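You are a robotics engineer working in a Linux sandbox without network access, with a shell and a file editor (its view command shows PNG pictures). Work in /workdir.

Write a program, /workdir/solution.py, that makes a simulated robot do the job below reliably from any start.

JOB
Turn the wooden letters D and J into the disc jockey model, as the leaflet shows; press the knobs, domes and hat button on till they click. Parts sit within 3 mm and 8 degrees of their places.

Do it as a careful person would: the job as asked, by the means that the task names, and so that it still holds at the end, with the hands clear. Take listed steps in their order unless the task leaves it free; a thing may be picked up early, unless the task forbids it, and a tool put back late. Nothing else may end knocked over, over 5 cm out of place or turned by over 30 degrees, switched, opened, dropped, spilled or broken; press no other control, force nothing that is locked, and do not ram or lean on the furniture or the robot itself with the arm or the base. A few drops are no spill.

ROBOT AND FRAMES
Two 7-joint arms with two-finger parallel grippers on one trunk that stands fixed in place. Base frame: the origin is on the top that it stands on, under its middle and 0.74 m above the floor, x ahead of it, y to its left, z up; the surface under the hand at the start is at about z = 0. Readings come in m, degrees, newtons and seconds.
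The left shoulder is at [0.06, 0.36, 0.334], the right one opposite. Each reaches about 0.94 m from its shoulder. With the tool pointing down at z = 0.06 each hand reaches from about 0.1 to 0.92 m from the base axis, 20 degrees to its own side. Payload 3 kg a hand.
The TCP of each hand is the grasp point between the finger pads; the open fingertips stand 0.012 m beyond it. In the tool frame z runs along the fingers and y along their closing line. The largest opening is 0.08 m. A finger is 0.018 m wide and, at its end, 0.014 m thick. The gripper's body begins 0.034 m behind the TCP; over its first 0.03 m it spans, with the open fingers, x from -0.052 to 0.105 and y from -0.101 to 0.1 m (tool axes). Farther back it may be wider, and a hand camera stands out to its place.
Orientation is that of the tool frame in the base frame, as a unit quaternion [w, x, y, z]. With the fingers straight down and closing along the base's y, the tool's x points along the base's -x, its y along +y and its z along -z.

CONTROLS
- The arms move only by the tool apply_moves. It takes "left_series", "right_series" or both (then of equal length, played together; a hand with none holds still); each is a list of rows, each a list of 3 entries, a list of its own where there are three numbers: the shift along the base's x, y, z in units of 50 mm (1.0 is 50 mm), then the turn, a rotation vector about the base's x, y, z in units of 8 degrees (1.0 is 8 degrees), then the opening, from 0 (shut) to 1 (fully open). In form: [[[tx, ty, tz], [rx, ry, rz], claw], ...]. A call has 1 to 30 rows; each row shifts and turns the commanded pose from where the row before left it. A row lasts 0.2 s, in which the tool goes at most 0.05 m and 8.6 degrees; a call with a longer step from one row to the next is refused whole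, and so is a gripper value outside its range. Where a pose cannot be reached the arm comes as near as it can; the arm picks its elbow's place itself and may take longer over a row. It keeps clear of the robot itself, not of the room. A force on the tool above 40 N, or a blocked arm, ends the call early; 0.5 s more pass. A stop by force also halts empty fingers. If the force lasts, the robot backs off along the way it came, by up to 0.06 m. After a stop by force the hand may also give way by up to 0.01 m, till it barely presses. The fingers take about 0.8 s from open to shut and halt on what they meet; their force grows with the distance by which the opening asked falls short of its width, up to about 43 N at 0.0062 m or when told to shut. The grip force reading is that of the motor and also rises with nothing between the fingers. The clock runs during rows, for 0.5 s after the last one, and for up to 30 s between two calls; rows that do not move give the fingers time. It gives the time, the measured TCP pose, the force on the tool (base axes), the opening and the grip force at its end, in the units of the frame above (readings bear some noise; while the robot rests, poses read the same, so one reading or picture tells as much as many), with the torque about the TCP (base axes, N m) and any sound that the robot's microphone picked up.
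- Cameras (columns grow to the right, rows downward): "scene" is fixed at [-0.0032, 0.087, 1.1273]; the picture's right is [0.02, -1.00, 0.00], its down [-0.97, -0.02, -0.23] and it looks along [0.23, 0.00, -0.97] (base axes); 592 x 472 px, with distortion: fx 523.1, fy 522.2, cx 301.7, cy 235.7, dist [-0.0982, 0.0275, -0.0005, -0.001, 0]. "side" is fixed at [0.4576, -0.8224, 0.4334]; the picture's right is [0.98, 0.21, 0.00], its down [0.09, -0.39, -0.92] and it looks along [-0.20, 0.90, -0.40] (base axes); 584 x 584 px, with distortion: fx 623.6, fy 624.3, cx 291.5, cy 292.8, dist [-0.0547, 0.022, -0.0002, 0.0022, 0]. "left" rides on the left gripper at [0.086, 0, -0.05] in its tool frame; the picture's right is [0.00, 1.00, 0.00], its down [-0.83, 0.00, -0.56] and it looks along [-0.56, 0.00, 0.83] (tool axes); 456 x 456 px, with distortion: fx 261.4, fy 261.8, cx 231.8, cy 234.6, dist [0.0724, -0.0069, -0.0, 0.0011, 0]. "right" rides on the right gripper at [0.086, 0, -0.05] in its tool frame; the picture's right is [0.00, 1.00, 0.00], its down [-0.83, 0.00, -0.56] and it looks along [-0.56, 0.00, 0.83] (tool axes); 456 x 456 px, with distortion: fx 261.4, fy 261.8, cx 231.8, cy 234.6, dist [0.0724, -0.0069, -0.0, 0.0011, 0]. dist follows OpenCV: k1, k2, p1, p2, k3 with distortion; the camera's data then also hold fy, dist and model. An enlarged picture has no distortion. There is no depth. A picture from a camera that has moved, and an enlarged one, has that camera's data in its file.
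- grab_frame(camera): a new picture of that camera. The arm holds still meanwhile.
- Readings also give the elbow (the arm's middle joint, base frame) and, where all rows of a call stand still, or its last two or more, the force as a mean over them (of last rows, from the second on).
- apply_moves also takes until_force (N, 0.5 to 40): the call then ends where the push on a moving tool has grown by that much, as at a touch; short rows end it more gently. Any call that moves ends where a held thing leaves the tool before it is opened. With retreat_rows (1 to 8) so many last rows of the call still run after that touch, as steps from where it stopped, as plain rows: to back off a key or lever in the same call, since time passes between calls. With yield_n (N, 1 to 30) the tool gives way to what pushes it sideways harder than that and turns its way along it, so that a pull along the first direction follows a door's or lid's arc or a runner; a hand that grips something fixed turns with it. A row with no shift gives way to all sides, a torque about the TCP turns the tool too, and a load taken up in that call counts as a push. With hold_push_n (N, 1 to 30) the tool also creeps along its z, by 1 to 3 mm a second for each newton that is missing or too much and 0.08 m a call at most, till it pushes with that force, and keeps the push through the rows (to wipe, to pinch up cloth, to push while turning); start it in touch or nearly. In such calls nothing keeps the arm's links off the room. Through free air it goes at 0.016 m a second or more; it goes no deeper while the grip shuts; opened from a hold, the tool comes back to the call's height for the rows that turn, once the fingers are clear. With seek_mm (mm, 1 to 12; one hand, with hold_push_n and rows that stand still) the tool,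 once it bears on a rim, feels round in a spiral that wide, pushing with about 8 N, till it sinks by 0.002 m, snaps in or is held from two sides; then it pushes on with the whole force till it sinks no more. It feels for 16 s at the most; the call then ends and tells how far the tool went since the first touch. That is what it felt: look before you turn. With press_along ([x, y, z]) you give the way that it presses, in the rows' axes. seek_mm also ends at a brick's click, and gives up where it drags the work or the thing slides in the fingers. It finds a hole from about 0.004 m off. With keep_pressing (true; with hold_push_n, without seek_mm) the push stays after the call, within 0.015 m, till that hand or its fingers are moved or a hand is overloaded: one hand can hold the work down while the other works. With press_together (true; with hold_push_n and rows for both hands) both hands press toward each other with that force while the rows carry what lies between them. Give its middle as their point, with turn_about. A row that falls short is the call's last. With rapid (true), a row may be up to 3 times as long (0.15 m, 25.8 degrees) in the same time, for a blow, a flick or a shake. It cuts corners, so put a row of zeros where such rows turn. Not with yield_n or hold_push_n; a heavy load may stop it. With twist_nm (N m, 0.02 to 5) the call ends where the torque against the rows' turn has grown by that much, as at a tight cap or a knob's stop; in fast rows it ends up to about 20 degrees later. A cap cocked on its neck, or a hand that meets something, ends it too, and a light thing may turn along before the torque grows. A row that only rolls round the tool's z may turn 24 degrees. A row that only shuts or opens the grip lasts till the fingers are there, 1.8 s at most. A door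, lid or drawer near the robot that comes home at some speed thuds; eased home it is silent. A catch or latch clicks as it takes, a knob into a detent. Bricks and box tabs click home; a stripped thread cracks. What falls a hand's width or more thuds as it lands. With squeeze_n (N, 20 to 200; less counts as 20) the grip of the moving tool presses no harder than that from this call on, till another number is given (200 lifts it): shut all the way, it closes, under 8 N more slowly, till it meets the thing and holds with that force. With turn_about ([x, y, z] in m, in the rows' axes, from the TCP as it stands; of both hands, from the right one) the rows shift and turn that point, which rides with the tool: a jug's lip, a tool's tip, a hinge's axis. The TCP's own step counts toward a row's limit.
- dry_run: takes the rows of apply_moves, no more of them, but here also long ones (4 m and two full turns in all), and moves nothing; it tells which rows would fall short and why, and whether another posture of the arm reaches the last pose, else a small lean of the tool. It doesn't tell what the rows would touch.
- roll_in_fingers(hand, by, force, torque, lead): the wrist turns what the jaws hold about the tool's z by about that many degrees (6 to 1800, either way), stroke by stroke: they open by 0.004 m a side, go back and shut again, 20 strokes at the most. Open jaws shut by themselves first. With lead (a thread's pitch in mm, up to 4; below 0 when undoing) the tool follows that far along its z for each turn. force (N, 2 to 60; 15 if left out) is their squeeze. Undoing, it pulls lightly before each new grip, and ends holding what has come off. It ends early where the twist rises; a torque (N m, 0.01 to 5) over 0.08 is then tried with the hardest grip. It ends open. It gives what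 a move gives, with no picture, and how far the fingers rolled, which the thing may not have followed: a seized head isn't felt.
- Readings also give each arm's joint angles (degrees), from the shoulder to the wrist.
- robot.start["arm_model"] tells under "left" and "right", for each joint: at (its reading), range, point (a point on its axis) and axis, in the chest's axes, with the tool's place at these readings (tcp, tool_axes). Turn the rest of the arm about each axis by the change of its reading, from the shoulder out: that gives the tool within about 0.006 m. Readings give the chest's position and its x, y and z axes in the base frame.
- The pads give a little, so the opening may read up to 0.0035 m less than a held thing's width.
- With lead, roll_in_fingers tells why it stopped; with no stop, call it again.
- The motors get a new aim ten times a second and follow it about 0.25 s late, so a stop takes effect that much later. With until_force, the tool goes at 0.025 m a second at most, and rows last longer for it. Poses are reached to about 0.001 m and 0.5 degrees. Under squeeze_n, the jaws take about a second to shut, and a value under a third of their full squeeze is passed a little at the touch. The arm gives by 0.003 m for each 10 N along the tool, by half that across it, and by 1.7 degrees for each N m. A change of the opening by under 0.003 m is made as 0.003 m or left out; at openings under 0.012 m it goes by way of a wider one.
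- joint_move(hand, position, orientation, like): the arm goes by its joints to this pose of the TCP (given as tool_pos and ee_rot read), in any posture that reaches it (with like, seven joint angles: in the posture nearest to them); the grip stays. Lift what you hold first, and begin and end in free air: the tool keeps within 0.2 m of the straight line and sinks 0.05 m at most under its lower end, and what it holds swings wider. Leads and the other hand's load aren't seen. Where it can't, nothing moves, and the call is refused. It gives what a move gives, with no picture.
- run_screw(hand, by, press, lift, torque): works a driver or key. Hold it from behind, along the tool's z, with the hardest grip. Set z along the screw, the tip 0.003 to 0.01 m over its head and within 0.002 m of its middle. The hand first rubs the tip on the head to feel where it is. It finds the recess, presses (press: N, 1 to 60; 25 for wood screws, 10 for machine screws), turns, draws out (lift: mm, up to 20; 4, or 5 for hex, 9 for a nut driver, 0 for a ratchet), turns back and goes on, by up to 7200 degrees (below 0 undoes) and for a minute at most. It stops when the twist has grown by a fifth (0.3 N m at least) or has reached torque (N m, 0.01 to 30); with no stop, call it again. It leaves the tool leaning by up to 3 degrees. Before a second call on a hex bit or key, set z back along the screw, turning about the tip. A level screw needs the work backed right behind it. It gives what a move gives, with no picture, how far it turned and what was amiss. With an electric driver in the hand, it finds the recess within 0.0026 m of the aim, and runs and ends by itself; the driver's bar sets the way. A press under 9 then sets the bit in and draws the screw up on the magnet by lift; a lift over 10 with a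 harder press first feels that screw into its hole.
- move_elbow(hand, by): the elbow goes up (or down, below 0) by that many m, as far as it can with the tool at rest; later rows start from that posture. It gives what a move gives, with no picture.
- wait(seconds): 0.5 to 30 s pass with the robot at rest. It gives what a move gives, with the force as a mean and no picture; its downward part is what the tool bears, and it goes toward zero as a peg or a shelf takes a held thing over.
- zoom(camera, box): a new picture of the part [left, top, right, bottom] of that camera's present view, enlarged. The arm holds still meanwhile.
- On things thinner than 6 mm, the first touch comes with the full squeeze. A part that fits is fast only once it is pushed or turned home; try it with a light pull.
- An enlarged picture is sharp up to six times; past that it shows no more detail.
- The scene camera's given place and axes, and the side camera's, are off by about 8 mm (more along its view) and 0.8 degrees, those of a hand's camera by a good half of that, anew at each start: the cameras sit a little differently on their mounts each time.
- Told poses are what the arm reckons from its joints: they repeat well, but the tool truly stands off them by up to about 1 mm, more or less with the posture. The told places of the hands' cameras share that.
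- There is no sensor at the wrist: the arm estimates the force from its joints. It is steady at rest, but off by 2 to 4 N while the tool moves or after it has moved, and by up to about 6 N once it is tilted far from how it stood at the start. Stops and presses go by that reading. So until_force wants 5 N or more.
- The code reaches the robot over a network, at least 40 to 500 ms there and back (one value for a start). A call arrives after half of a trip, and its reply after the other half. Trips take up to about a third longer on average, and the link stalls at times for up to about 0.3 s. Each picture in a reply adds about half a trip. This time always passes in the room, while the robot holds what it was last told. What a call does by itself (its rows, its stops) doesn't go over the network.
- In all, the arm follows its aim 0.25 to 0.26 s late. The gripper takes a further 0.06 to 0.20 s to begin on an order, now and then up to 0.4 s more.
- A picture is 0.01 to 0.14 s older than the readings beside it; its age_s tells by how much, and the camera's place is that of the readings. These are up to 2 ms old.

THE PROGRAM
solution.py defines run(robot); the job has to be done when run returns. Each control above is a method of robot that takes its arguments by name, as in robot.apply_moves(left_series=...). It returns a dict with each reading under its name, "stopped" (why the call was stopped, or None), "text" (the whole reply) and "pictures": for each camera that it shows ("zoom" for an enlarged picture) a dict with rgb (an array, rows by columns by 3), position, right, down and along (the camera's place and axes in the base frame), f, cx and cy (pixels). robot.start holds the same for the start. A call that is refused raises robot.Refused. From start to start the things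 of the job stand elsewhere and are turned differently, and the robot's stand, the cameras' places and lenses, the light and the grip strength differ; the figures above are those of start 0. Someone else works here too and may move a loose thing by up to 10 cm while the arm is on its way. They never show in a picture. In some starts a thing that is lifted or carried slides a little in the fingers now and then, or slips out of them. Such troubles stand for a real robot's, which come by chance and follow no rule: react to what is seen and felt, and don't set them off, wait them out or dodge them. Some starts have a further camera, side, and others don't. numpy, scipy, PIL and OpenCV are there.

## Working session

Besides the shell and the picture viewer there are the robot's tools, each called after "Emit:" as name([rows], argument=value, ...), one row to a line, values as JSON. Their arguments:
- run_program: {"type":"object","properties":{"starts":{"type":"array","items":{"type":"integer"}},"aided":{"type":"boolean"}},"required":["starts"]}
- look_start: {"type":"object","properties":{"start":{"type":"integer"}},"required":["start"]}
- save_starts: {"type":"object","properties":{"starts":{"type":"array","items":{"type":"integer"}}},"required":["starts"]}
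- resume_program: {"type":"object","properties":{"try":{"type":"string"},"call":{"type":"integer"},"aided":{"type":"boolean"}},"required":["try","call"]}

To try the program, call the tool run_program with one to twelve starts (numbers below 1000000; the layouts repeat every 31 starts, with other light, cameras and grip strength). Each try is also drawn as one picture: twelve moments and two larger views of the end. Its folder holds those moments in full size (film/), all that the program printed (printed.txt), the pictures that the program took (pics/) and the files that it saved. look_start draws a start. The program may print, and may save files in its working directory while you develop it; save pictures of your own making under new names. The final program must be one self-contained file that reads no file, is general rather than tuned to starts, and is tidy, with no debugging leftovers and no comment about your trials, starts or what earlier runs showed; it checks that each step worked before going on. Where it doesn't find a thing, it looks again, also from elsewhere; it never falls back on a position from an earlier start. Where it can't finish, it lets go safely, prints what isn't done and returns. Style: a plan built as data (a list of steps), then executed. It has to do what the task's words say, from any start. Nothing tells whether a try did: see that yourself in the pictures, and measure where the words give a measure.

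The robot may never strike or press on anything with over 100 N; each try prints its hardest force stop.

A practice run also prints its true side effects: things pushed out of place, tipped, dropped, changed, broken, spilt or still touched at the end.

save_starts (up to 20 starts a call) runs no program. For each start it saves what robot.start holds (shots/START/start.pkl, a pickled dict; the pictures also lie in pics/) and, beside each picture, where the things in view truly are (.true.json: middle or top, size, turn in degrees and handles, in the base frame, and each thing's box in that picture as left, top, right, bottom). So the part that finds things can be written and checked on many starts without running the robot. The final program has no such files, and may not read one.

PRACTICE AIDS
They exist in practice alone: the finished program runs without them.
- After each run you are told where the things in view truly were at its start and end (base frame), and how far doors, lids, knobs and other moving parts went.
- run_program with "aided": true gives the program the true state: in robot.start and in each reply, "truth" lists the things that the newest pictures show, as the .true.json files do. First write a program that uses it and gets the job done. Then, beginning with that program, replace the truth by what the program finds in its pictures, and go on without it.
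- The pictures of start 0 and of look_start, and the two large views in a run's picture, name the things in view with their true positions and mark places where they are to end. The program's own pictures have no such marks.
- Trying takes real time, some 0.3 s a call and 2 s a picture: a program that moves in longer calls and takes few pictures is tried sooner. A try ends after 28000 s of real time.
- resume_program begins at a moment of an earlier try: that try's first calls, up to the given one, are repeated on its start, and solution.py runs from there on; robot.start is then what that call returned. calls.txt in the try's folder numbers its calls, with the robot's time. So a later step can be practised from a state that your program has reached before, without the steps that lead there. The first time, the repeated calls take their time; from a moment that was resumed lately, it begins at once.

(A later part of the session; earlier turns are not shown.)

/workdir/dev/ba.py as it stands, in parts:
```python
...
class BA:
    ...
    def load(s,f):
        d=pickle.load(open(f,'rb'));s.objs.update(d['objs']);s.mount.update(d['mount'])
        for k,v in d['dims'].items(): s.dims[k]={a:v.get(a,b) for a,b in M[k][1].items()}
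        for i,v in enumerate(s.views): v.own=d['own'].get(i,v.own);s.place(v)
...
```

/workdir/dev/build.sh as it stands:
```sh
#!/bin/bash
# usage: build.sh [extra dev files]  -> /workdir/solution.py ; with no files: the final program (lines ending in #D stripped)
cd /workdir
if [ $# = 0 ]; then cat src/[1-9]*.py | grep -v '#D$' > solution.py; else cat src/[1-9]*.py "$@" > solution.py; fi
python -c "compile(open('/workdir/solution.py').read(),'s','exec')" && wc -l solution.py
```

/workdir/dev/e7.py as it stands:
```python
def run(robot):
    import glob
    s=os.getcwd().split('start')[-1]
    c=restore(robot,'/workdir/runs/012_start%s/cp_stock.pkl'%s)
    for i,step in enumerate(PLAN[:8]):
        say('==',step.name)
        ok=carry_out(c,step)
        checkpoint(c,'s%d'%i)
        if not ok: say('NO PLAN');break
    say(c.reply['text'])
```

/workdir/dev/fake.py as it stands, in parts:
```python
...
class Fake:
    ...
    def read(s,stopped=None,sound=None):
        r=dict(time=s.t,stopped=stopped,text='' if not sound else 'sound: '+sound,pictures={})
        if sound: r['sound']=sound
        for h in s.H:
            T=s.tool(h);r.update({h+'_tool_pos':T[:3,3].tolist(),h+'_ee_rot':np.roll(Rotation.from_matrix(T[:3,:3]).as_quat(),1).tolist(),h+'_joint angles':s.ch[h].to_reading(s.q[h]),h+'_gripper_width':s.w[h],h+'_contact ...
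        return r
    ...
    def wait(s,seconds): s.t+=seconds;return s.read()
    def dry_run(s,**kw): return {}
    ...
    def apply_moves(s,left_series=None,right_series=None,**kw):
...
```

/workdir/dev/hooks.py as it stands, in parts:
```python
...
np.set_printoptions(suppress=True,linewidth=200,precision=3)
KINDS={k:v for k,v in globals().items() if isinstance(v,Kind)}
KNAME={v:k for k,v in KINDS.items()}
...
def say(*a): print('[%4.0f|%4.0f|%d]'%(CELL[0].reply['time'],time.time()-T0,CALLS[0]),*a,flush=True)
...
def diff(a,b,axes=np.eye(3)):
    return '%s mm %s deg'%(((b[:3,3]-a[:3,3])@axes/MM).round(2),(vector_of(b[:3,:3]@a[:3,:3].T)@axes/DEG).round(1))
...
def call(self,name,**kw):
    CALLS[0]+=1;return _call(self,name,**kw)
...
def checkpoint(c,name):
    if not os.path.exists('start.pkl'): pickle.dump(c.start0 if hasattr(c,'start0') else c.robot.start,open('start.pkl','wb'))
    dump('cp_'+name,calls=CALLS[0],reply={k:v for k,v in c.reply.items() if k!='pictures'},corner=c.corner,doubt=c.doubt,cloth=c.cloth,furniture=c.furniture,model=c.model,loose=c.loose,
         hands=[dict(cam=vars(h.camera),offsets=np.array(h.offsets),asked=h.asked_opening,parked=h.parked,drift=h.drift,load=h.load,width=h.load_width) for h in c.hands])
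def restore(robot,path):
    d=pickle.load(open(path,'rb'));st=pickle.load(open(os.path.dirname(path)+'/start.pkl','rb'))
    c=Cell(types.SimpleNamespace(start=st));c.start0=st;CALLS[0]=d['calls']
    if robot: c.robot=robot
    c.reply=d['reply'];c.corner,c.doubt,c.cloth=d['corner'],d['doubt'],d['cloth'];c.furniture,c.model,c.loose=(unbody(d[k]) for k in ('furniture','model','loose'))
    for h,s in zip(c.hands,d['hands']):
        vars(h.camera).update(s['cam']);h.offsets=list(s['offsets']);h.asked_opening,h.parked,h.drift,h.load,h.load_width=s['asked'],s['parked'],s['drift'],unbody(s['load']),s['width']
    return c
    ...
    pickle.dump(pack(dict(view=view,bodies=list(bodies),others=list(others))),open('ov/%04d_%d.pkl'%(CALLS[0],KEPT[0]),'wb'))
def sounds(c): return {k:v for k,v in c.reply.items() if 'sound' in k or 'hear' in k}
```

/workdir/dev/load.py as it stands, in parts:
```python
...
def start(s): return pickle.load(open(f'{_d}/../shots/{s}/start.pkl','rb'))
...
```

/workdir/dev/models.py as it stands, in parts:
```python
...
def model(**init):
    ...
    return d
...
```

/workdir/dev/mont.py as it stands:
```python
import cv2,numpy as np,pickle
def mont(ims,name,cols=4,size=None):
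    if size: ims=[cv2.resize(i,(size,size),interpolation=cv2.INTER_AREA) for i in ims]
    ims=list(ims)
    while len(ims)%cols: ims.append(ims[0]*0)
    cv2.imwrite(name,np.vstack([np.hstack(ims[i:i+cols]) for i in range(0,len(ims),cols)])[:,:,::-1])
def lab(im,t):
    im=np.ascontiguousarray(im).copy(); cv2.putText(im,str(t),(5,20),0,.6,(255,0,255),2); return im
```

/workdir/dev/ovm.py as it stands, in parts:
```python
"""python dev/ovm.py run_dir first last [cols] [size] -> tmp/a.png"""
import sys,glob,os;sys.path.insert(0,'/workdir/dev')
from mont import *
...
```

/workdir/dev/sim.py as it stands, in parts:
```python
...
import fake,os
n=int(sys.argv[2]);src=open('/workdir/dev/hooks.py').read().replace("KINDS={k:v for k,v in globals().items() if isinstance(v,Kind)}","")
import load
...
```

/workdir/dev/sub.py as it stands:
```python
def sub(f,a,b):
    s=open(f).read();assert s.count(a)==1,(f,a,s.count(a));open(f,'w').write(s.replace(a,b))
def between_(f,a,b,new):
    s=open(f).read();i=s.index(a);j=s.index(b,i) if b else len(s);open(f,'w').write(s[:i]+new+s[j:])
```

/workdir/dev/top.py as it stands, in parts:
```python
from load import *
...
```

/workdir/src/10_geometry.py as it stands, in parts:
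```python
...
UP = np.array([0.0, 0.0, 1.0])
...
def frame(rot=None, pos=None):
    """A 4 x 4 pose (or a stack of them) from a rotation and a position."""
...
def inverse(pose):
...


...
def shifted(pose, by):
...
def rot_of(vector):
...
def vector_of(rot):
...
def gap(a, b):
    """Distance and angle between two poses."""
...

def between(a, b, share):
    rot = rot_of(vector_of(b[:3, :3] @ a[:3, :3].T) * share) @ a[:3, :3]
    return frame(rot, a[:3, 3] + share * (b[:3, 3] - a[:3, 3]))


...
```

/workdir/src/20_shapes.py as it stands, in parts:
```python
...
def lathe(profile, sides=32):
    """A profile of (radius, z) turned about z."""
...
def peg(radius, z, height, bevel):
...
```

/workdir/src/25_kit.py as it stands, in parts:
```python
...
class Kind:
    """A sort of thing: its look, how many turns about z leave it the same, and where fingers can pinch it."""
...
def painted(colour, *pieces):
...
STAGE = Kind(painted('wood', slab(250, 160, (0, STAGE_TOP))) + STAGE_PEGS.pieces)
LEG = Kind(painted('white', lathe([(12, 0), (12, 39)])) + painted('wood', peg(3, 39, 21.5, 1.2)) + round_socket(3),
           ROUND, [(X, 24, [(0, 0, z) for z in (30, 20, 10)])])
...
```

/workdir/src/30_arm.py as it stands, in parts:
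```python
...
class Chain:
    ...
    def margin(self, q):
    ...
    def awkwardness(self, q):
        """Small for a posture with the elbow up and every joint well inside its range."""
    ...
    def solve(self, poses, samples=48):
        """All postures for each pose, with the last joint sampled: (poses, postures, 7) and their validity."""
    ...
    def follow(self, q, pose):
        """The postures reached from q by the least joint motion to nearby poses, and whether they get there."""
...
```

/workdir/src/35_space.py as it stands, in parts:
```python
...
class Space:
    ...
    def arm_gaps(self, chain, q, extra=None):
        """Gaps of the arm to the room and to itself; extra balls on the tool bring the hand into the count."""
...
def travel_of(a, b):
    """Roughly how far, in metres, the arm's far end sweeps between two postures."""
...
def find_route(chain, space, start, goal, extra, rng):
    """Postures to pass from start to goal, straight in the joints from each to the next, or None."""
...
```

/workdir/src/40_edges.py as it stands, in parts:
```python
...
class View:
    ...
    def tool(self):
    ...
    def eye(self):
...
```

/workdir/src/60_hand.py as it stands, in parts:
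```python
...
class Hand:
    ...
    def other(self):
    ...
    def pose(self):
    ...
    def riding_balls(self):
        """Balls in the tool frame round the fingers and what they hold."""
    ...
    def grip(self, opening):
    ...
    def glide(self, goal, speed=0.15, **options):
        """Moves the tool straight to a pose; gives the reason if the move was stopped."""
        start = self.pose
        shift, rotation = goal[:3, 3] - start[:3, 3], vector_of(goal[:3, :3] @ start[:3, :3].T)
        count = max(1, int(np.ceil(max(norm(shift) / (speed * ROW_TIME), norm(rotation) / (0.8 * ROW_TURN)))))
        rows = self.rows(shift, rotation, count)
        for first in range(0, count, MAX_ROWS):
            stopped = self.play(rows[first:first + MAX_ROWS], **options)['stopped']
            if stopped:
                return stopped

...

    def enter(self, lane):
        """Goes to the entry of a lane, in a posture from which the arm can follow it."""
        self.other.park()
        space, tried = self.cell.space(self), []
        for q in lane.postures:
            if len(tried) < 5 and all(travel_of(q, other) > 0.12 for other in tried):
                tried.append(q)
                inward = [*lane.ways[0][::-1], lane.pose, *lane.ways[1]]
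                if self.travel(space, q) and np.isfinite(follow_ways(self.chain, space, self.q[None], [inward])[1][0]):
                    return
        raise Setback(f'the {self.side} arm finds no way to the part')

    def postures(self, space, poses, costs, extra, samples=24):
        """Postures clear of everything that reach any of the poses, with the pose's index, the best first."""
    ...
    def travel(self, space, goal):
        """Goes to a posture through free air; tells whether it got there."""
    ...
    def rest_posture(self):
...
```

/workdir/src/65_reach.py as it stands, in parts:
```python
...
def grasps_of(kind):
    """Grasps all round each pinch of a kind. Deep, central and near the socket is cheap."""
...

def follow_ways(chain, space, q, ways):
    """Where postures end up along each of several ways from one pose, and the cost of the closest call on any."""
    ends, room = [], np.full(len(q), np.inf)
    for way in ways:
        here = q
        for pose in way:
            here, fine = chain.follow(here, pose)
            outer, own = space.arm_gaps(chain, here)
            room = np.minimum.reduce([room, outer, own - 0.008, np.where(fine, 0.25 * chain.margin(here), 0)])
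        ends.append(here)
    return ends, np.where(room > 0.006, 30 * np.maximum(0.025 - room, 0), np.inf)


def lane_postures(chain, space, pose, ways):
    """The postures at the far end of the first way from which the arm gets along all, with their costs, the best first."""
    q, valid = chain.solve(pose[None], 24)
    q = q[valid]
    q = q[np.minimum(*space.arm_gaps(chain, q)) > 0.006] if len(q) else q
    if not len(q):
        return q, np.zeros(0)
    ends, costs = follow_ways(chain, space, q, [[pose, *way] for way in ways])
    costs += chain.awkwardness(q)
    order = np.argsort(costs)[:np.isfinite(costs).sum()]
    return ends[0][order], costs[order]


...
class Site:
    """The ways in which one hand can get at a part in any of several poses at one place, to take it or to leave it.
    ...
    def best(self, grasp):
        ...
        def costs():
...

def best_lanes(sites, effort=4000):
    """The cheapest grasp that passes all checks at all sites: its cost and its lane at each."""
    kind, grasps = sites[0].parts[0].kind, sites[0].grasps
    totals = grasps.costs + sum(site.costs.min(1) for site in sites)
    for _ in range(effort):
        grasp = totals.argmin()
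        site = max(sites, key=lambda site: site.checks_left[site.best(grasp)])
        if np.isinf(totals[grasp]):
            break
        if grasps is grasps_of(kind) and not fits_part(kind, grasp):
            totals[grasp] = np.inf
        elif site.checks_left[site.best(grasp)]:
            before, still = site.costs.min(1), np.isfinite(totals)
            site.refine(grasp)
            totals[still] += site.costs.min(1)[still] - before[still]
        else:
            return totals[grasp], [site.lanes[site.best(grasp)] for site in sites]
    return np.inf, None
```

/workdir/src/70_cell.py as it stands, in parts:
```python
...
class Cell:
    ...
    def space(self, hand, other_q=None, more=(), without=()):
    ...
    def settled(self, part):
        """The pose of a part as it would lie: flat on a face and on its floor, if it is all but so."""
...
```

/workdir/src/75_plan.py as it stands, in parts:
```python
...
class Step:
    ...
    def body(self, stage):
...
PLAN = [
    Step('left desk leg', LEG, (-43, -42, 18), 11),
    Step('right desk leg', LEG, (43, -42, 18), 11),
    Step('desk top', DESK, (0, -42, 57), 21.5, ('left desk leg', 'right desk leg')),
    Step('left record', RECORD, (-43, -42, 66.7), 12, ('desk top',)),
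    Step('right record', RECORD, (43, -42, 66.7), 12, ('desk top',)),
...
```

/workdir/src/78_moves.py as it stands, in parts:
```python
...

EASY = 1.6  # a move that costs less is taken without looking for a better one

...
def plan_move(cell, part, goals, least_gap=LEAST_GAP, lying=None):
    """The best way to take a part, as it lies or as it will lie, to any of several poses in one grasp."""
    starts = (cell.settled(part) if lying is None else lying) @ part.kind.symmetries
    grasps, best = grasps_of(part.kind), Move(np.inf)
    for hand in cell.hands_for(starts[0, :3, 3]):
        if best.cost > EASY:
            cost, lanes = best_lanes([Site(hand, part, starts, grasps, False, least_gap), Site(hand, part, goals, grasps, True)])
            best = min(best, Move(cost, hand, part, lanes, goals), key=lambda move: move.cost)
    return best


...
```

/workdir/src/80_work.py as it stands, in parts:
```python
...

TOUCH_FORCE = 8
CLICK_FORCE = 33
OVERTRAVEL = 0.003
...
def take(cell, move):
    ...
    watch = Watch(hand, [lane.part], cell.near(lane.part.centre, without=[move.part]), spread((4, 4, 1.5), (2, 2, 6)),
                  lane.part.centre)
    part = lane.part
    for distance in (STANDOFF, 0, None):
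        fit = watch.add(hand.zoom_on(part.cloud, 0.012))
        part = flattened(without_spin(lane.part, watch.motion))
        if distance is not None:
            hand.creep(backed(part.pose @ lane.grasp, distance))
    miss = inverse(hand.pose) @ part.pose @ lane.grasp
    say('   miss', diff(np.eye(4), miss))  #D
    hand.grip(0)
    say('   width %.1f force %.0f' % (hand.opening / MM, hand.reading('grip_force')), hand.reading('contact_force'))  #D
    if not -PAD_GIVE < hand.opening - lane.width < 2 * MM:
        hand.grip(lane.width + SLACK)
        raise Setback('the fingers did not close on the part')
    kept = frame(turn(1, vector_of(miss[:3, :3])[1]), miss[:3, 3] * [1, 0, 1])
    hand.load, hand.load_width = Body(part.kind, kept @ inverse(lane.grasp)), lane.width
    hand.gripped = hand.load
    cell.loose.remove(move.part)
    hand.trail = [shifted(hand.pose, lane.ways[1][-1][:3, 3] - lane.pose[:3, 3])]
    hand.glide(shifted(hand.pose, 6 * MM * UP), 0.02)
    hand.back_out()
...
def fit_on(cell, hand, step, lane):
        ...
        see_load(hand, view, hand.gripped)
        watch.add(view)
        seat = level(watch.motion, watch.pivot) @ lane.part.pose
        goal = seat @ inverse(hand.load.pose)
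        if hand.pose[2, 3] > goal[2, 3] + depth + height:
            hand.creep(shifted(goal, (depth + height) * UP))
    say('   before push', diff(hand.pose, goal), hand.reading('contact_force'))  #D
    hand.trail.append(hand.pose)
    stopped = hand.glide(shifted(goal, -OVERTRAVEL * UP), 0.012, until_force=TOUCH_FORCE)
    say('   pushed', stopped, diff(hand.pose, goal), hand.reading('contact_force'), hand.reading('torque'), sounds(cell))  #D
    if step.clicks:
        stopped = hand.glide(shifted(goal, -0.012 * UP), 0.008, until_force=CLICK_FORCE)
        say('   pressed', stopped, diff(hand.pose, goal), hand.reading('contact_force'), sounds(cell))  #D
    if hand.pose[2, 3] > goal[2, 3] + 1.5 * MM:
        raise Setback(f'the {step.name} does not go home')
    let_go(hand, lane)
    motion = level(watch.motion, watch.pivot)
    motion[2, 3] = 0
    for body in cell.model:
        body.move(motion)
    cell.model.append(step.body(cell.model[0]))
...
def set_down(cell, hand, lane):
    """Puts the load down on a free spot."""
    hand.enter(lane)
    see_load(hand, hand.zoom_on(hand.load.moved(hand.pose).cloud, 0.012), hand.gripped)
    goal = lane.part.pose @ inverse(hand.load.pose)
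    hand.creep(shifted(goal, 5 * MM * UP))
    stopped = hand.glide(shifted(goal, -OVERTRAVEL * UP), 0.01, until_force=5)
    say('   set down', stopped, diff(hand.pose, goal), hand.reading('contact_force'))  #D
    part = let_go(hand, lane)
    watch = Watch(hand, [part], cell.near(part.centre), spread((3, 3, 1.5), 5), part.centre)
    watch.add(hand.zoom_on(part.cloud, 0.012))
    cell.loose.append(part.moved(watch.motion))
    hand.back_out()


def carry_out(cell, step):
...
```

```bash
cd /workdir && cat > solution.py <<'EOF'
import numpy as np
def run(robot):
    s=robot.start; p0=np.array(s['left_tool_pos']); print(list(s.keys()))
    def sh(r): print(((np.array(r['left_tool_pos'])-p0)*1000).round(2), r['left_contact_force'], r['left_torque'], r['stopped'], r['time'], r.get('sound'))
    r=robot.apply_moves(left_series=[[[0,0,-0.05],[0,0,0],0]]*7,until_force=20);sh(r);print(r['text'])
    sh(robot.wait(seconds=0.5))
    r=robot.apply_moves(left_series=[[[0,0,-0.05],[0,0,0],0]]*4,until_force=20);sh(r)
    r=robot.apply_moves(left_series=[[[0,0,0],[0,0,0],0]]*4,hold_push_n=15,press_along=[0,0,-1],seek_mm=3);sh(r);print(r['text'])
    sh(robot.wait(seconds=0.5))
EOF
```

```text
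(no output)
```

Emit:
resume_program(try="017_start10", call=136)

```text
start 10: the program ran to its end; ended at 223 s after 5 calls; force stops 0; side effects: dj leg1 is still touched; picture: runs/018_start10/film.png
truly, at the start (base frame, m): model stage middle [0.341, 0.004, 0.015], turned 180.0 degrees; toy speaker middle [0.49, 0.378, 0.039], turned -156.0 degrees; desk leg middle [0.338, 0.495, 0.031], turned -90.0 degrees; toy record middle [0.235, 0.349, 0.011], turned 138.0 degrees; toy speaker middle [0.44, 0.225, 0.041], turned -90.0 degrees; desk leg middle [0.361, 0.372, 0.037], turned -27.0 degrees; toy record middle [0.431, 0.289, 0.011], turned 25.0 degrees; desk top middle [0.305, 0.352, 0.015], turned -90.0 degrees; mixer block middle [0.225, 0.487, 0.011], turned -170.0 degrees; trouser block middle [0.256, 0.134, 0.028], turned -8.0 degrees; shirt block middle [0.248, -0.24, 0.03], turned -94.0 degrees; reaching arm middle [0.27, -0.351, 0.012], turned 114.0 degrees; raised arm middle [0.3, -0.094, 0.018], turned 155.0 degrees; j-shaped head middle [0.138, -0.113, 0.031], turned 58.0 degrees; d-shaped hat middle [0.339, -0.263, 0.031], turned 174.0 degrees; toy headphones middle [0.419, -0.188, 0.017], turned -32.0 degrees
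truly, at the end (base frame, m): model stage middle [0.341, 0.004, 0.015], turned 180.0 degrees; toy speaker middle [0.49, 0.378, 0.039], turned -156.0 degrees; desk leg middle [0.384, 0.046, 0.049], turned -162.0 degrees; toy record middle [0.235, 0.349, 0.011], turned 138.0 degrees; toy speaker middle [0.44, 0.225, 0.041], turned -90.0 degrees; desk leg middle [0.298, 0.046, 0.049], turned -69.0 degrees; toy record middle [0.431, 0.289, 0.011], turned 25.0 degrees; desk top middle [0.305, 0.352, 0.015], turned -90.0 degrees; mixer block middle [0.225, 0.487, 0.011], turned -170.0 degrees; trouser block middle [0.256, 0.134, 0.028], turned -8.0 degrees; shirt block middle [0.248, -0.24, 0.03], turned -94.0 degrees; reaching arm middle [0.27, -0.351, 0.012], turned 114.0 degrees; raised arm middle [0.3, -0.094, 0.018], turned 154.0 degrees; j-shaped head middle [0.138, -0.113, 0.031], turned 58.0 degrees; d-shaped hat middle [0.339, -0.263, 0.031], turned 174.0 degrees; toy headphones middle [0.419, -0.188, 0.017], turned -32.0 degrees
-0.105, 0.5, 0.858, 0.06]
left_contact_force: [-1.7, 1.7, 3.1]
left_torque: [-0.31, -0.22, 0.15]
left_gripper_width: 0.023
left_grip_force: 26.1
left_joint angles: [38.3, 15.9, 13.4, 146.8, -10.6, 32.0, 0.8]
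left_elbow: [0.177, 0.2439, 0.6159]
right_tool_pos: [0.1461, -0.6795, 0.5338]
right_ee_rot: [0.039, 0.607, 0.793, -0.03]
right_contact_force: [0.3, -0.8, -0.2]
right_torque: [0.05, 0.22, 0.04]
right_gripper_width: 0.0799
right_grip_force: 0.1
right_joint angles: [-72.2, -42.8, -1.7, 128.8, -1.3, 88.4, 1.4]
right_elbow: [0.011, -0.214, 0.622]
left joints allow a turn about the tool's z of: [240.0, -130.0]
chest position: [-0.0, 0.0, 0.3342]
chest axes: [[1.0, 0.0, 0.0], [0.0, 1.0, 0.0], [0.0, 0.0, 1.0]]
stopped in row 7 (left hand): the force on the tool changed by as much as was asked; the commanded pose now lies on the row's line, as far along as the tool got
[  0.3   0.1 -10.7] [-1.6, 1.8, 2.5] [-0.32, -0.22, 0.16] None 213.8 None
[  0.3   0.2 -11.2] [-1.0, 1.1, 2.0] [-0.12, -0.04, 0.01] stopped in row 4 (left hand): the force on the tool changed by as much as was asked; the commanded pose now lies on the row's line, as far along as the tool got 215.4 None
[  0.2  -1.  -11.6] [-1.6, 2.3, 2.2] [-0.23, -0.05, 0.13] stopped in row 4 (left hand): it sank and bears again, or is held from two sides; the commanded pose is now the measured one 221.8 None
time: 221.8
left_tool_pos: [0.2984, 0.0447, 0.0535]
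left_ee_rot: [-0.107, 0.499, 0.858, 0.062]
left_contact_force: [-1.6, 2.3, 2.2]
left_mean force: [-2.09, 1.93, 9.67]
left_torque: [-0.23, -0.05, 0.13]
left_gripper_width: 0.023
left_grip_force: 25.6
left_joint angles: [38.3, 16.1, 13.5, 146.4, -10.9, 32.4, 1.4]
left_elbow: [0.177, 0.2431, 0.6149]
right_tool_pos: [0.1461, -0.6795, 0.5338]
right_ee_rot: [0.039, 0.607, 0.793, -0.03]
right_contact_force: [0.2, -0.7, -0.3]
right_mean force: [0.25, -0.65, -0.22]
right_torque: [0.01, 0.22, 0.05]
right_gripper_width: 0.0799
right_grip_force: 0.0
right_joint angles: [-72.2, -42.8, -1.7, 128.8, -1.3, 88.4, 1.4]
right_elbow: [0.011, -0.214, 0.622]
left joints allow a turn about the tool's z of: [240.0, -130.0]
the left tool went since the first touch: [-0.0003, -0.0014, 0.0]
chest position: [-0.0, 0.0, 0.3342]
chest axes: [[1.0, 0.0, 0.0], [0.0, 1.0, 0.0], [0.0, 0.0, 1.0]]
stopped in row 4 (left hand): it sank and bears again, or is held from two sides; the commanded pose is now the measured one
[  0.2  -1.  -11.6] [-1.5, 1.9, 1.5] [-0.2, -0.04, 0.13] None 223.0 None
```

```bash
cd /workdir && cat > /tmp/ed.py <<'EOF'
from sub import *
sub('src/80_work.py',"TOUCH_FORCE = 8","PUSH_FORCE = 18")
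sub('src/80_work.py',"stopped = hand.glide(shifted(goal, -OVERTRAVEL * UP), 0.012, until_force=TOUCH_FORCE)","stopped = hand.glide(shifted(goal, -0.009 * UP), 0.012, until_force=PUSH_FORCE)")
sub('src/80_work.py',"shifted(goal, -0.012 * UP), 0.008, until_force=CLICK_FORCE","shifted(goal, -0.014 * UP), 0.008, until_force=CLICK_FORCE")
sub('src/80_work.py',"say('   pushed', stopped,","say('   pushed', str(stopped)[:50],")
sub('src/80_work.py',"say('   pressed', stopped,","say('   pressed', str(stopped)[:50],")
sub('src/80_work.py',"say('   set down', stopped,","say('   set down', str(stopped)[:50],")
sub('src/25_kit.py',"LEG = Kind(painted('white', lathe([(12, 0), (12, 39)])) + painted('wood', peg(3, 39, 21.5, 1.2))","LEG = Kind(painted('white', lathe([(12, 0), (12, 39)])) + painted('wood', peg(3, 39, 21.5, 1.2))")
sub('dev/hooks.py',"def sounds(c): return {k:v for k,v in c.reply.items() if 'sound' in k or 'hear' in k}","def sounds(c): return [l for l in c.reply['text'].split('\\n') if not l.startswith(('left','right','chest','time','stopped'))]")
EOF
PYTHONPATH=dev python /tmp/ed.py; sed -i 's/PLAN\[:8\]/PLAN/; /say(c.reply/d' dev/e7.py; dev/build.sh dev/hooks.py dev/e7.py
```

```text
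2475 solution.py
```

Emit:
resume_program(try="012_start10", call=94)

```text
start 10: the program crashed; ended at 228 s after 50 calls; force stops 0; side effects: none; picture: runs/019_start10/film.png
truly, at the start (base frame, m): model stage middle [0.341, 0.004, 0.015], turned 180.0 degrees; toy speaker middle [0.49, 0.378, 0.039], turned -156.0 degrees; desk leg middle [0.338, 0.495, 0.031], turned -90.0 degrees; toy record middle [0.235, 0.349, 0.011], turned 138.0 degrees; toy speaker middle [0.44, 0.225, 0.041], turned -90.0 degrees; desk leg middle [0.361, 0.372, 0.037], turned -27.0 degrees; toy record middle [0.431, 0.289, 0.011], turned 25.0 degrees; desk top middle [0.305, 0.352, 0.015], turned -90.0 degrees; mixer block middle [0.225, 0.487, 0.011], turned -170.0 degrees; trouser block middle [0.256, 0.134, 0.028], turned -8.0 degrees; shirt block middle [0.248, -0.24, 0.03], turned -94.0 degrees; reaching arm middle [0.27, -0.351, 0.012], turned 114.0 degrees; raised arm middle [0.3, -0.094, 0.018], turned 155.0 degrees; j-shaped head middle [0.138, -0.113, 0.031], turned 58.0 degrees; d-shaped hat middle [0.339, -0.263, 0.031], turned 174.0 degrees; toy headphones middle [0.419, -0.188, 0.017], turned -32.0 degrees
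truly, at the end (base frame, m): model stage middle [0.341, 0.004, 0.015], turned 180.0 degrees; toy speaker middle [0.49, 0.378, 0.039], turned -156.0 degrees; desk leg middle [0.384, 0.046, 0.049], turned -161.0 degrees; toy record middle [0.235, 0.349, 0.011], turned 138.0 degrees; toy speaker middle [0.44, 0.225, 0.041], turned -90.0 degrees; desk leg middle [0.298, 0.047, 0.049], turned -69.0 degrees; toy record middle [0.431, 0.289, 0.011], turned 25.0 degrees; desk top middle [0.305, 0.352, 0.015], turned -90.0 degrees; mixer block middle [0.225, 0.487, 0.011], turned -170.0 degrees; trouser block middle [0.256, 0.134, 0.028], turned -8.0 degrees; shirt block middle [0.248, -0.24, 0.03], turned -94.0 degrees; reaching arm middle [0.27, -0.351, 0.012], turned 114.0 degrees; raised arm middle [0.3, -0.094, 0.018], turned 155.0 degrees; j-shaped head middle [0.138, -0.113, 0.031], turned 58.0 degrees; d-shaped hat middle [0.339, -0.263, 0.031], turned 174.0 degrees; toy headphones middle [0.419, -0.188, 0.017], turned -32.0 degrees
atch [-0.03  0.17  1.02] mm [-0.2 -0.   1.4] deg share 0.98 last 0.98 of 144 sd [0.33 0.3  0.46]
[ 195|  54|123]    watch [-0.13  0.19  1.21] mm [-0.2 -0.1  2.4] deg share 0.98 last 0.99 of 148 sd [0.23 0.22 0.3 ]
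[ 198|  56|125]    watch [-0.09  0.19  1.07] mm [-0.2 -0.1  2.7] deg share 0.96 last 0.94 of 153 sd [0.19 0.18 0.23]
[ 198|  56|125]    miss [-0.76  0.84  1.26] mm [-0.2  0.3  0.2] deg
[ 199|  58|126]    width 23.0 force 26 [-0.8  0.9  2. ]
[ 203|  63|129]    load [-0.13  0.13 -0.87] mm [-0.2 -0.3 -0. ] deg firm 0.91 slid 0.90 of 115 alt [-0.02  0.13 -0.96] mm [-0.1 -0.4 -0.1] deg
[ 205|  67|131]    load [-0.27  0.17 -0.33] mm [-0.3  1.5 -0.1] deg firm 0.96 slid 0.99 of 114 alt [-0.58  0.15 -0.04] mm [-0.3  1.8  0. ] deg
[ 205|  67|131]    watch [ 0.28 -0.06 -0.16] mm [ 0.1 -0.1 -0.2] deg share 0.90 last 0.90 of 389 sd [0.41 0.36 0.6 ]
[ 209|  73|133]    load [-0.3   0.14 -0.31] mm [-0.2  1.5 -0.1] deg firm 0.94 slid 1.00 of 116 alt [-0.59  0.14 -0.06] mm [-0.2  1.8 -0.1] deg
[ 209|  73|133]    watch [ 0.18 -0.08 -0.08] mm [ 0.2 -0.1 -0.2] deg share 0.89 last 0.87 of 117 sd [0.28 0.25 0.43]
[ 211|  76|135]    load [-0.24  0.15 -0.37] mm [-0.2  1.5 -0.1] deg firm 0.94 slid 0.99 of 116 alt [-0.5   0.15 -0.1 ] mm [-0.2  1.8 -0.1] deg
[ 211|  76|135]    watch [ 0.14 -0.15  0.1 ] mm [ 0.3 -0.1 -0.2] deg share 0.87 last 0.75 of 73 sd [0.25 0.2  0.38]
[ 212|  77|136]    before push [  0.39   0.57 -12.21] mm [-0.  0.  0.] deg [0.2 2.2 2.4]
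[ 214|  82|137]    pushed stopped in row 9 (left hand): the force on the too [-0.31  0.47 -0.61] mm [-0.   0.   0.1] deg [-1.3  1.5  3. ] [-0.27 -0.08  0.06] []
[ 218|  86|140]    watch [-0.61  1.15  1.91] mm [-0.  -0.1 -0.9] deg share 0.96 last 0.96 of 149 sd [0.31 0.34 0.42]
[ 220|  87|141] == desk top
[ 220|  88|141] take DESK(305,352,14.3)y-90 left cost 1.46 w 54 lean 0/0
Traceback (most recent call last):
  File "solution.py", line 2473, in run
    ok=carry_out(c,step)
  File "solution.py", line 2405, in carry_out
    take(cell, move)
    ~~~~^^^^^^^^^^^^
  File "solution.py", line 2290, in take
    hand.enter(lane)
    ~~~~~~~~~~^^^^^^
  File "solution.py", line 1600, in enter
    raise Setback(f'the {self.side} arm finds no way to the part')
<run_path>.Setback: the left arm finds no way to the part
```

```bash
cd /workdir && cat > dev/off.py <<'EOF'
"""offline helper: from off import *  (all of src + hooks)"""
import sys;sys.path.insert(0,'/workdir/dev')
import load
from load import *
_s=open('/workdir/dev/hooks.py').read().replace("KINDS={k:v for k,v in globals().items() if isinstance(v,Kind)}","")
exec(_s,vars(load))
from load import *
EOF
cat > /tmp/a.py <<'EOF'
import sys;sys.path.insert(0,'dev')
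from off import *
c=restore(None,'runs/019_start10/cp_s1.pkl')
step=PLAN[2];goals=step.body(c.model[0]).pose@step.kind.symmetries
part=[p for p in c.loose if p.kind is step.kind][0]
m=plan_move(c,part,goals);h=m.hand;lane=m.lanes[0]
print(m.cost,(lane.pose[:3,3]*1000).round(1),[ (w[:3,3]*1000).round(0) for w in lane.ways[0]],[ (w[:3,3]*1000).round(0) for w in lane.ways[1]])
h.asked_opening=.062;c.reply['left_gripper_width']=.062
sp=c.space(h)
print(h.q.round(2))
for q in lane.postures:
    r=find_route(h.chain,sp,h.q,q,h.riding_balls(),c.rng)
    inward=[*lane.ways[0][::-1],lane.pose,*lane.ways[1]]
    print(q.round(2),r and len(r),follow_ways(h.chain,sp,q[None],[inward])[1],sp.arm_gaps(h.chain,q[None],h.riding_balls()))
EOF
python /tmp/a.py; tail -8 runs/019_start10/calls.txt
```

```text
1.4577935427581823 [304.9 352.5  20.7] [array([305., 352.,  61.]), array([305., 352.,  91.]), array([305., 352., 121.])] [array([305., 352.,  76.]), array([305., 352., 131.])]
[-0.63  0.12 -0.29 -2.56  0.09  2.44  0.05]
[-1.31  0.24  1.45 -2.71  2.59  3.61 -0.94] 2 [inf] (array([0.087]), array([0.057]))
137 214.5 s apply_moves
138 216.1 s apply_moves
139 218.3 s apply_moves
140 218.5 s zoom
141 219.7 s apply_moves
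142 222.9 s apply_moves
143 225.2 s joint_move
144 228.3 s joint_move
```

```bash
cd /workdir && cat >> /tmp/a.py <<'EOF'
print(lane.pose.round(2))
ch=h.chain
q,v=ch.solve(lane.pose[None],24);q=q[v]
sp=c.space(h,h.other.rest_posture(),without=[part])
for qq in q: print(qq.round(2),np.round(sp.arm_gaps(ch,qq[None]),3).ravel(),ch.awkwardness(qq).round(2),ch.margin(qq).round(2))
print(ch.low,ch.high)
EOF
python /tmp/a.py | tail -32; sed -n 1,30p tmp/t2.py
```

```text
[[-0.    1.   -0.    0.3 ]
 [ 1.    0.   -0.    0.35]
 [ 0.   -0.   -1.    0.02]
 [ 0.    0.    0.    1.  ]]
[-0.05  0.38  0.13 -2.63  2.8   3.29 -1.16] [0.101 0.06 ] 1.64 0.07
[-0.06  0.38  0.19 -2.65  2.62  3.28 -0.93] [0.101 0.06 ] 1.18 0.25
[-0.06  0.37  0.24 -2.69  2.43  3.27 -0.7 ] [0.101 0.06 ] 1.02 0.35
[-0.04  0.35  0.27 -2.73  2.25  3.26 -0.47] [0.101 0.06 ] 0.89 0.31
[ 0.02  0.33  0.25 -2.78  2.07  3.23 -0.25] [0.101 0.06 ] 0.77 0.26
[ 0.2   0.31  0.1  -2.83  1.89  3.17 -0.02] [0.101 0.06 ] 0.69 0.21
[ 0.93  0.34 -0.54 -2.88  1.77  2.97  0.21] [0.101 0.06 ] 0.8 0.15
[ 1.76  0.87 -1.13 -2.94  1.84  2.34  0.44] [-0.005  0.06 ] 1.36 0.1
[ 2.11  1.51 -1.08 -2.99  2.04  1.7   0.67] [-0.024  0.05 ] 1.78 0.04
[-2.05  1.28  1.14 -2.97 -1.95  1.93  2.5 ] [-0.031 -0.003] 1.73 0.06
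[-1.58  0.59  1.01 -2.92 -1.78  2.64  2.73] [0.101 0.007] 1.31 0.12
[-0.58  0.3   0.18 -2.86 -1.8   3.09  2.96] [0.101 0.059] 0.87 0.18
[-0.16  0.32 -0.19 -2.81 -1.96  3.21  3.19] [0.101 0.06 ] 0.92 0.23
[-0.05  0.34 -0.26 -2.75 -2.14  3.25  3.42] [0.101 0.06 ] 1.08 0.23
[-2.21 -0.34  2.6  -2.88  1.77  2.97  0.21] [0.101 0.06 ] 2.89 0.15
[-1.38 -0.87  2.01 -2.94  1.84  2.34  0.44] [-0.005  0.06 ] 2.09 0.1
[-1.03 -1.51  2.06 -2.99  2.04  1.7   0.67] [-0.024  0.05 ] 2.48 0.04
[ 1.1  -1.28 -2.01 -2.97 -1.95  1.93  2.5 ] [-0.031 -0.014] 2.35 0.06
[ 1.56 -0.59 -2.13 -2.92 -1.78  2.64  2.73] [0.101 0.007] 2.33 0.12
[-0.67  0.46  0.88 -2.94  1.3   3.5   0.44] [0.101 0.06 ] 0.95 0.1
[-0.52  0.36  0.73 -2.99  1.1   3.41  0.67] [0.101 0.06 ] 0.89 0.04
[ 0.51  0.39 -0.79 -2.97 -1.19  3.44  2.5 ] [0.101 0.005] 1.0 0.06
[ 0.72  0.54 -0.97 -2.92 -1.36  3.59  2.73] [0.101 0.01 ] 1.27 0.12
[ 2.47 -0.46 -2.26 -2.94  1.3   3.5   0.44] [0.101 0.06 ] 2.44 0.1
[ 2.62 -0.36 -2.41 -2.99  1.1   3.41  0.67] [0.101 0.06 ] 2.73 0.04
[-2.64 -0.39  2.35 -2.97 -1.19  3.44  2.5 ] [0.101 0.023] 2.76 0.06
[-2.42 -0.54  2.17 -2.92 -1.36  3.59  2.73] [0.101 0.01 ] 2.58 0.12
[-2.862 -1.728 -2.862 -3.037 -2.862  0.017 -2.077] [ 2.862  1.728  2.862 -0.105  2.862  3.718  3.648]
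import sys;sys.path.insert(0,'dev');sys.path.insert(0,'tmp')
from top import *
import p1
ims=[]
for a in sys.argv[1:]:
    s,k=a.split(':');c=p1.stock(int(s));d=undump(sorted(glob.glob(f'runs/*_start{s}/stock.pkl'))[-1]);b=[b for b in c.loose if p1.KNAME[b.kind]==k][0]
    ims+=[topview(c,b.centre,size=480),ortho_view(d['views'],b.centre,size=480)]
mont(ims,'tmp/a.png',4)
```

```bash
cd /workdir && cat > /tmp/ed.py <<'EOF'
from sub import *
sub('src/78_moves.py',"EASY = 1.6","EASY = 0.7")
sub('src/65_reach.py',"def follow_ways(chain, space, q, ways):","def follow_ways(chain, space, q, ways, least=0.01):")
sub('src/65_reach.py',"np.where(room > 0.006, 30 *","np.where(room > least, 30 *")
sub('src/60_hand.py',"""                if self.travel(space, q) and np.isfinite(follow_ways(self.chain, space, self.q[None], [inward])[1][0]):
                    return
""","""                if self.travel(space, q) and self.can_follow(space, inward):
                    return
""")
sub('src/60_hand.py',"""    def enter(self, lane):""","""    def can_follow(self, space, way):
        rows = [self.rows(*steps_between(a, b), 1)[0] for a, b in zip([self.pose] + way, way)]
        trial = self.cell.robot.dry_run(**{f'{self.side}_series': rows})
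        CALLS[0] += 1  #D
        say('   dry', {k: v for k, v in trial.items() if k != 'pictures'}, self.q.round(2))  #D
        return np.isfinite(follow_ways(self.chain, space, self.q[None], [way], 0.003)[1][0])

    def enter(self, lane):""")
sub('src/60_hand.py',"""        start = self.pose
        shift, rotation = goal[:3, 3] - start[:3, 3], vector_of(goal[:3, :3] @ start[:3, :3].T)
""","""        shift, rotation = steps_between(self.pose, goal)
""")
sub('src/10_geometry.py',"""def between(a, b, share):
    rot = rot_of(vector_of(b[:3, :3] @ a[:3, :3].T) * share) @ a[:3, :3]
    return frame(rot, a[:3, 3] + share * (b[:3, 3] - a[:3, 3]))
""","""def steps_between(a, b):
    \"\"\"The shift and the rotation vector from one pose to another.\"\"\"
    return b[:3, 3] - a[:3, 3], vector_of(b[:3, :3] @ a[:3, :3].T)


def between(a, b, share):
    shift, rotation = steps_between(a, b)
    return frame(rot_of(rotation * share) @ a[:3, :3], a[:3, 3] + share * shift)
""")
sub('src/80_work.py',"""    miss = inverse(hand.pose) @ part.pose @ lane.grasp
    say('   miss', diff(np.eye(4), miss))  #D
    hand.grip(0)
""","""    hand.grip(0)
    miss = inverse(hand.pose) @ part.pose @ lane.grasp
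    say('   miss', diff(np.eye(4), miss))  #D
""")
EOF
PYTHONPATH=dev python /tmp/ed.py
cat > dev/e7.py <<'EOF'
RESUME=open('/workdir/tmp/resume.txt').read().split()
def run(robot):
    c=restore(robot,'/workdir/runs/%s/cp_%s.pkl'%tuple(RESUME[:2]))
    done=[b.step for b in c.model]
    for i,step in enumerate(PLAN):
        if step in done: continue
        say('==',step.name)
        ok=carry_out(c,step)
        checkpoint(c,'s%d'%i)
        if not ok: say('NO PLAN');break
EOF
cat > dev/res.sh <<'EOF'
#!/bin/bash
# res.sh run_dir checkpoint : prepares a resume and prints the call number
cd /workdir; echo $1 $2 > tmp/resume.txt; dev/build.sh dev/hooks.py dev/e7.py; python -c "import pickle;print('call',pickle.load(open('runs/$1/cp_$2.pkl','rb'))['calls'])"
EOF
chmod +x dev/res.sh; dev/res.sh 019_start10 s1; head -3 runs/019_start10/calls.txt
```

```text
2487 solution.py
call 141
1 0.2 s zoom
2 0.5 s zoom
3 0.8 s zoom
```

Emit:
resume_program(try="019_start10", call=141)

```text
start 10: the program crashed; ended at 232 s after 4 calls; force stops 0; side effects: none; picture: runs/020_start10/film.png
truly, at the start (base frame, m): model stage middle [0.341, 0.004, 0.015], turned 180.0 degrees; toy speaker middle [0.49, 0.378, 0.039], turned -156.0 degrees; desk leg middle [0.338, 0.495, 0.031], turned -90.0 degrees; toy record middle [0.235, 0.349, 0.011], turned 138.0 degrees; toy speaker middle [0.44, 0.225, 0.041], turned -90.0 degrees; desk leg middle [0.361, 0.372, 0.037], turned -27.0 degrees; toy record middle [0.431, 0.289, 0.011], turned 25.0 degrees; desk top middle [0.305, 0.352, 0.015], turned -90.0 degrees; mixer block middle [0.225, 0.487, 0.011], turned -170.0 degrees; trouser block middle [0.256, 0.134, 0.028], turned -8.0 degrees; shirt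 block middle [0.248, -0.24, 0.03], turned -94.0 degrees; reaching arm middle [0.27, -0.351, 0.012], turned 114.0 degrees; raised arm middle [0.3, -0.094, 0.018], turned 155.0 degrees; j-shaped head middle [0.138, -0.113, 0.031], turned 58.0 degrees; d-shaped hat middle [0.339, -0.263, 0.031], turned 174.0 degrees; toy headphones middle [0.419, -0.188, 0.017], turned -32.0 degrees
truly, at the end (base frame, m): model stage middle [0.341, 0.005, 0.015], turned 180.0 degrees; toy speaker middle [0.49, 0.378, 0.039], turned -156.0 degrees; desk leg middle [0.384, 0.047, 0.049], turned -163.0 degrees; toy record middle [0.235, 0.349, 0.011], turned 138.0 degrees; toy speaker middle [0.44, 0.225, 0.041], turned -90.0 degrees; desk leg middle [0.298, 0.047, 0.049], turned -69.0 degrees; toy record middle [0.431, 0.289, 0.011], turned 25.0 degrees; desk top middle [0.305, 0.352, 0.015], turned -90.0 degrees; mixer block middle [0.225, 0.487, 0.011], turned -170.0 degrees; trouser block middle [0.256, 0.134, 0.028], turned -8.0 degrees; shirt block middle [0.248, -0.24, 0.03], turned -94.0 degrees; reaching arm middle [0.27, -0.351, 0.012], turned 114.0 degrees; raised arm middle [0.3, -0.094, 0.018], turned 155.0 degrees; j-shaped head middle [0.138, -0.113, 0.031], turned 58.0 degrees; d-shaped hat middle [0.339, -0.263, 0.031], turned 174.0 degrees; toy headphones middle [0.419, -0.188, 0.017], turned -32.0 degrees
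[ 220|  81|141] == desk top
[ 220|  87|141] take DESK(305,352,14.3)y-90 left cost 1.46 w 54 lean 0/0
[ 232|  97|145]    dry {'stopped': None, 'text': 'every row is in reach', 'every row is in reach': ''} [-1.33  0.25  1.48 -2.71  2.57  3.61 -0.9 ]
Traceback (most recent call last):
  File "solution.py", line 2485, in run
    ok=carry_out(c,step)
  File "solution.py", line 2416, in carry_out
    take(cell, move)
    ~~~~^^^^^^^^^^^^
  File "solution.py", line 2301, in take
    hand.enter(lane)
    ~~~~~~~~~~^^^^^^
  File "solution.py", line 1611, in enter
    raise Setback(f'the {self.side} arm finds no way to the part')
<run_path>.Setback: the left arm finds no way to the part
```

```bash
cd /workdir && cat > /tmp/a.py <<'EOF'
import sys;sys.path.insert(0,'dev')
from off import *
c=restore(None,'runs/019_start10/cp_s1.pkl')
step=PLAN[2];goals=step.body(c.model[0]).pose@step.kind.symmetries
part=[p for p in c.loose if p.kind is step.kind][0]
m=plan_move(c,part,goals);h=m.hand;lane=m.lanes[0]
sp=c.space(h)
q=lane.postures[:1]
for pose in [*lane.ways[0][::-1],lane.pose,*lane.ways[1]]:
    q,fine=h.chain.follow(q,pose);print(q.round(2),fine,h.chain.margin(q),sp.arm_gaps(h.chain,q))
starts=c.settled(part)@part.kind.symmetries
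for hand in c.hands:
    s=[Site(hand,part,starts,grasps_of(part.kind),False),Site(hand,part,goals,grasps_of(part.kind),True)]
    print(hand.side,[x.costs.min() for x in s],[best_lanes([x])[0] for x in s],best_lanes(s)[0])
    print(hand.rest_posture(), (hand.chain.tool(hand.rest_posture())[:3,3]*1000).round())
EOF
python /tmp/a.py
```

```text
[[-1.31  0.24  1.45 -2.71  2.59  3.61 -0.94]] [ True] [0.108] (array([0.201]), array([0.057]))
[[-0.97  0.27  1.14 -2.73  2.45  3.53 -0.76]] [ True] [0.19] (array([0.171]), array([0.072]))
[[-0.67  0.31  0.88 -2.76  2.24  3.44 -0.51]] [ True] [0.277] (array([0.141]), array([0.071]))
[[ 0.09  0.32  0.2  -2.8   1.97  3.21 -0.12]] [ True] [0.233] (array([0.101]), array([0.06]))
[[-1.    0.37  1.22 -2.79  2.13  3.55 -0.4 ]] [False] [0.17] (array([0.156]), array([0.071]))
[[-1.45  0.33  1.63 -2.73  2.45  3.68 -0.77]] [ True] [0.035] (array([0.211]), array([0.048]))
left [np.float64(0.6988465443930107), np.float64(0.12107805799347285)] [np.float64(0.850373861534353), np.float64(0.6220532336192374)] 1.4577935427581825
[ 0.785 -0.75   0.    -2.25   0.     1.6    0.   ] [294. 594. 534.]
right [np.float64(0.2479071700423333), np.float64(0.14632901183906177)] [np.float64(0.8583911021987002), np.float64(0.6571635983888954)] 1.62367107647197
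[-1.309 -0.75   0.    -2.25   0.     1.6    0.   ] [ 146. -679.  534.]
```

```bash
cd /workdir && cat > /tmp/ed.py <<'EOF'
from sub import *
between_('src/65_reach.py',"def follow_ways(","def lane_postures(",'''def follow_ways(chain, space, q, ways, least=0.01):
    """Where postures end up along each of several ways from one pose, and the cost of close calls and wild swings."""
    ends, room, swing = [], np.full(len(q), np.inf), np.zeros(len(q))
    for way in ways:
        here = q
        for pose in way:
            before, distance = here, gap(chain.tool(here), pose)[0]
            here, fine = chain.follow(here, pose)
            outer, own = space.arm_gaps(chain, here)
            room = np.minimum.reduce([room, outer, own - 0.008, np.where(fine, 0.25 * chain.margin(here), 0)])
            swing = np.maximum(swing, travel_of(before, here) / np.maximum(distance, 0.02))
        ends.append(here)
    return ends, np.where(room > least, 30 * np.maximum(0.025 - room, 0) + 0.2 * np.maximum(swing - 5, 0), np.inf)


''')
sub('src/65_reach.py',"def best_lanes(sites, effort=4000):","def best_lanes(sites, limit=np.inf, effort=4000):")
sub('src/65_reach.py',"        if np.isinf(totals[grasp]):\n            break","        if totals[grasp] >= limit:\n            break")
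sub('src/78_moves.py',"""            cost, lanes = best_lanes([Site(hand, part, starts, grasps, False, least_gap), Site(hand, part, goals, grasps, True)])
""","""            sites = [Site(hand, part, starts, grasps, False, least_gap), Site(hand, part, goals, grasps, True)]
            cost, lanes = best_lanes(sites, best.cost)
""")
sub('src/60_hand.py',"""        say('   dry', {k: v for k, v in trial.items() if k != 'pictures'}, self.q.round(2))  #D
        return np.isfinite(follow_ways(self.chain, space, self.q[None], [way], 0.003)[1][0])
""","""        cost = follow_ways(self.chain, space, self.q[None], [way], 0.003)[1][0]
        if cost > 0.3 or 'every row is in reach' not in trial['text']: say('   dry', trial['text'], cost, self.q.round(2))  #D
        return np.isfinite(cost) and 'every row is in reach' in trial['text']
""")
sub('src/60_hand.py',"""self.cell.robot.dry_run(**{f'{self.side}_series': rows})
        CALLS[0] += 1  #D
""","""self.cell.call('dry_run', **{f'{self.side}_series': rows})
""")
EOF
PYTHONPATH=dev python /tmp/ed.py; dev/res.sh 019_start10 s1
```

```text
2490 solution.py
call 141
```

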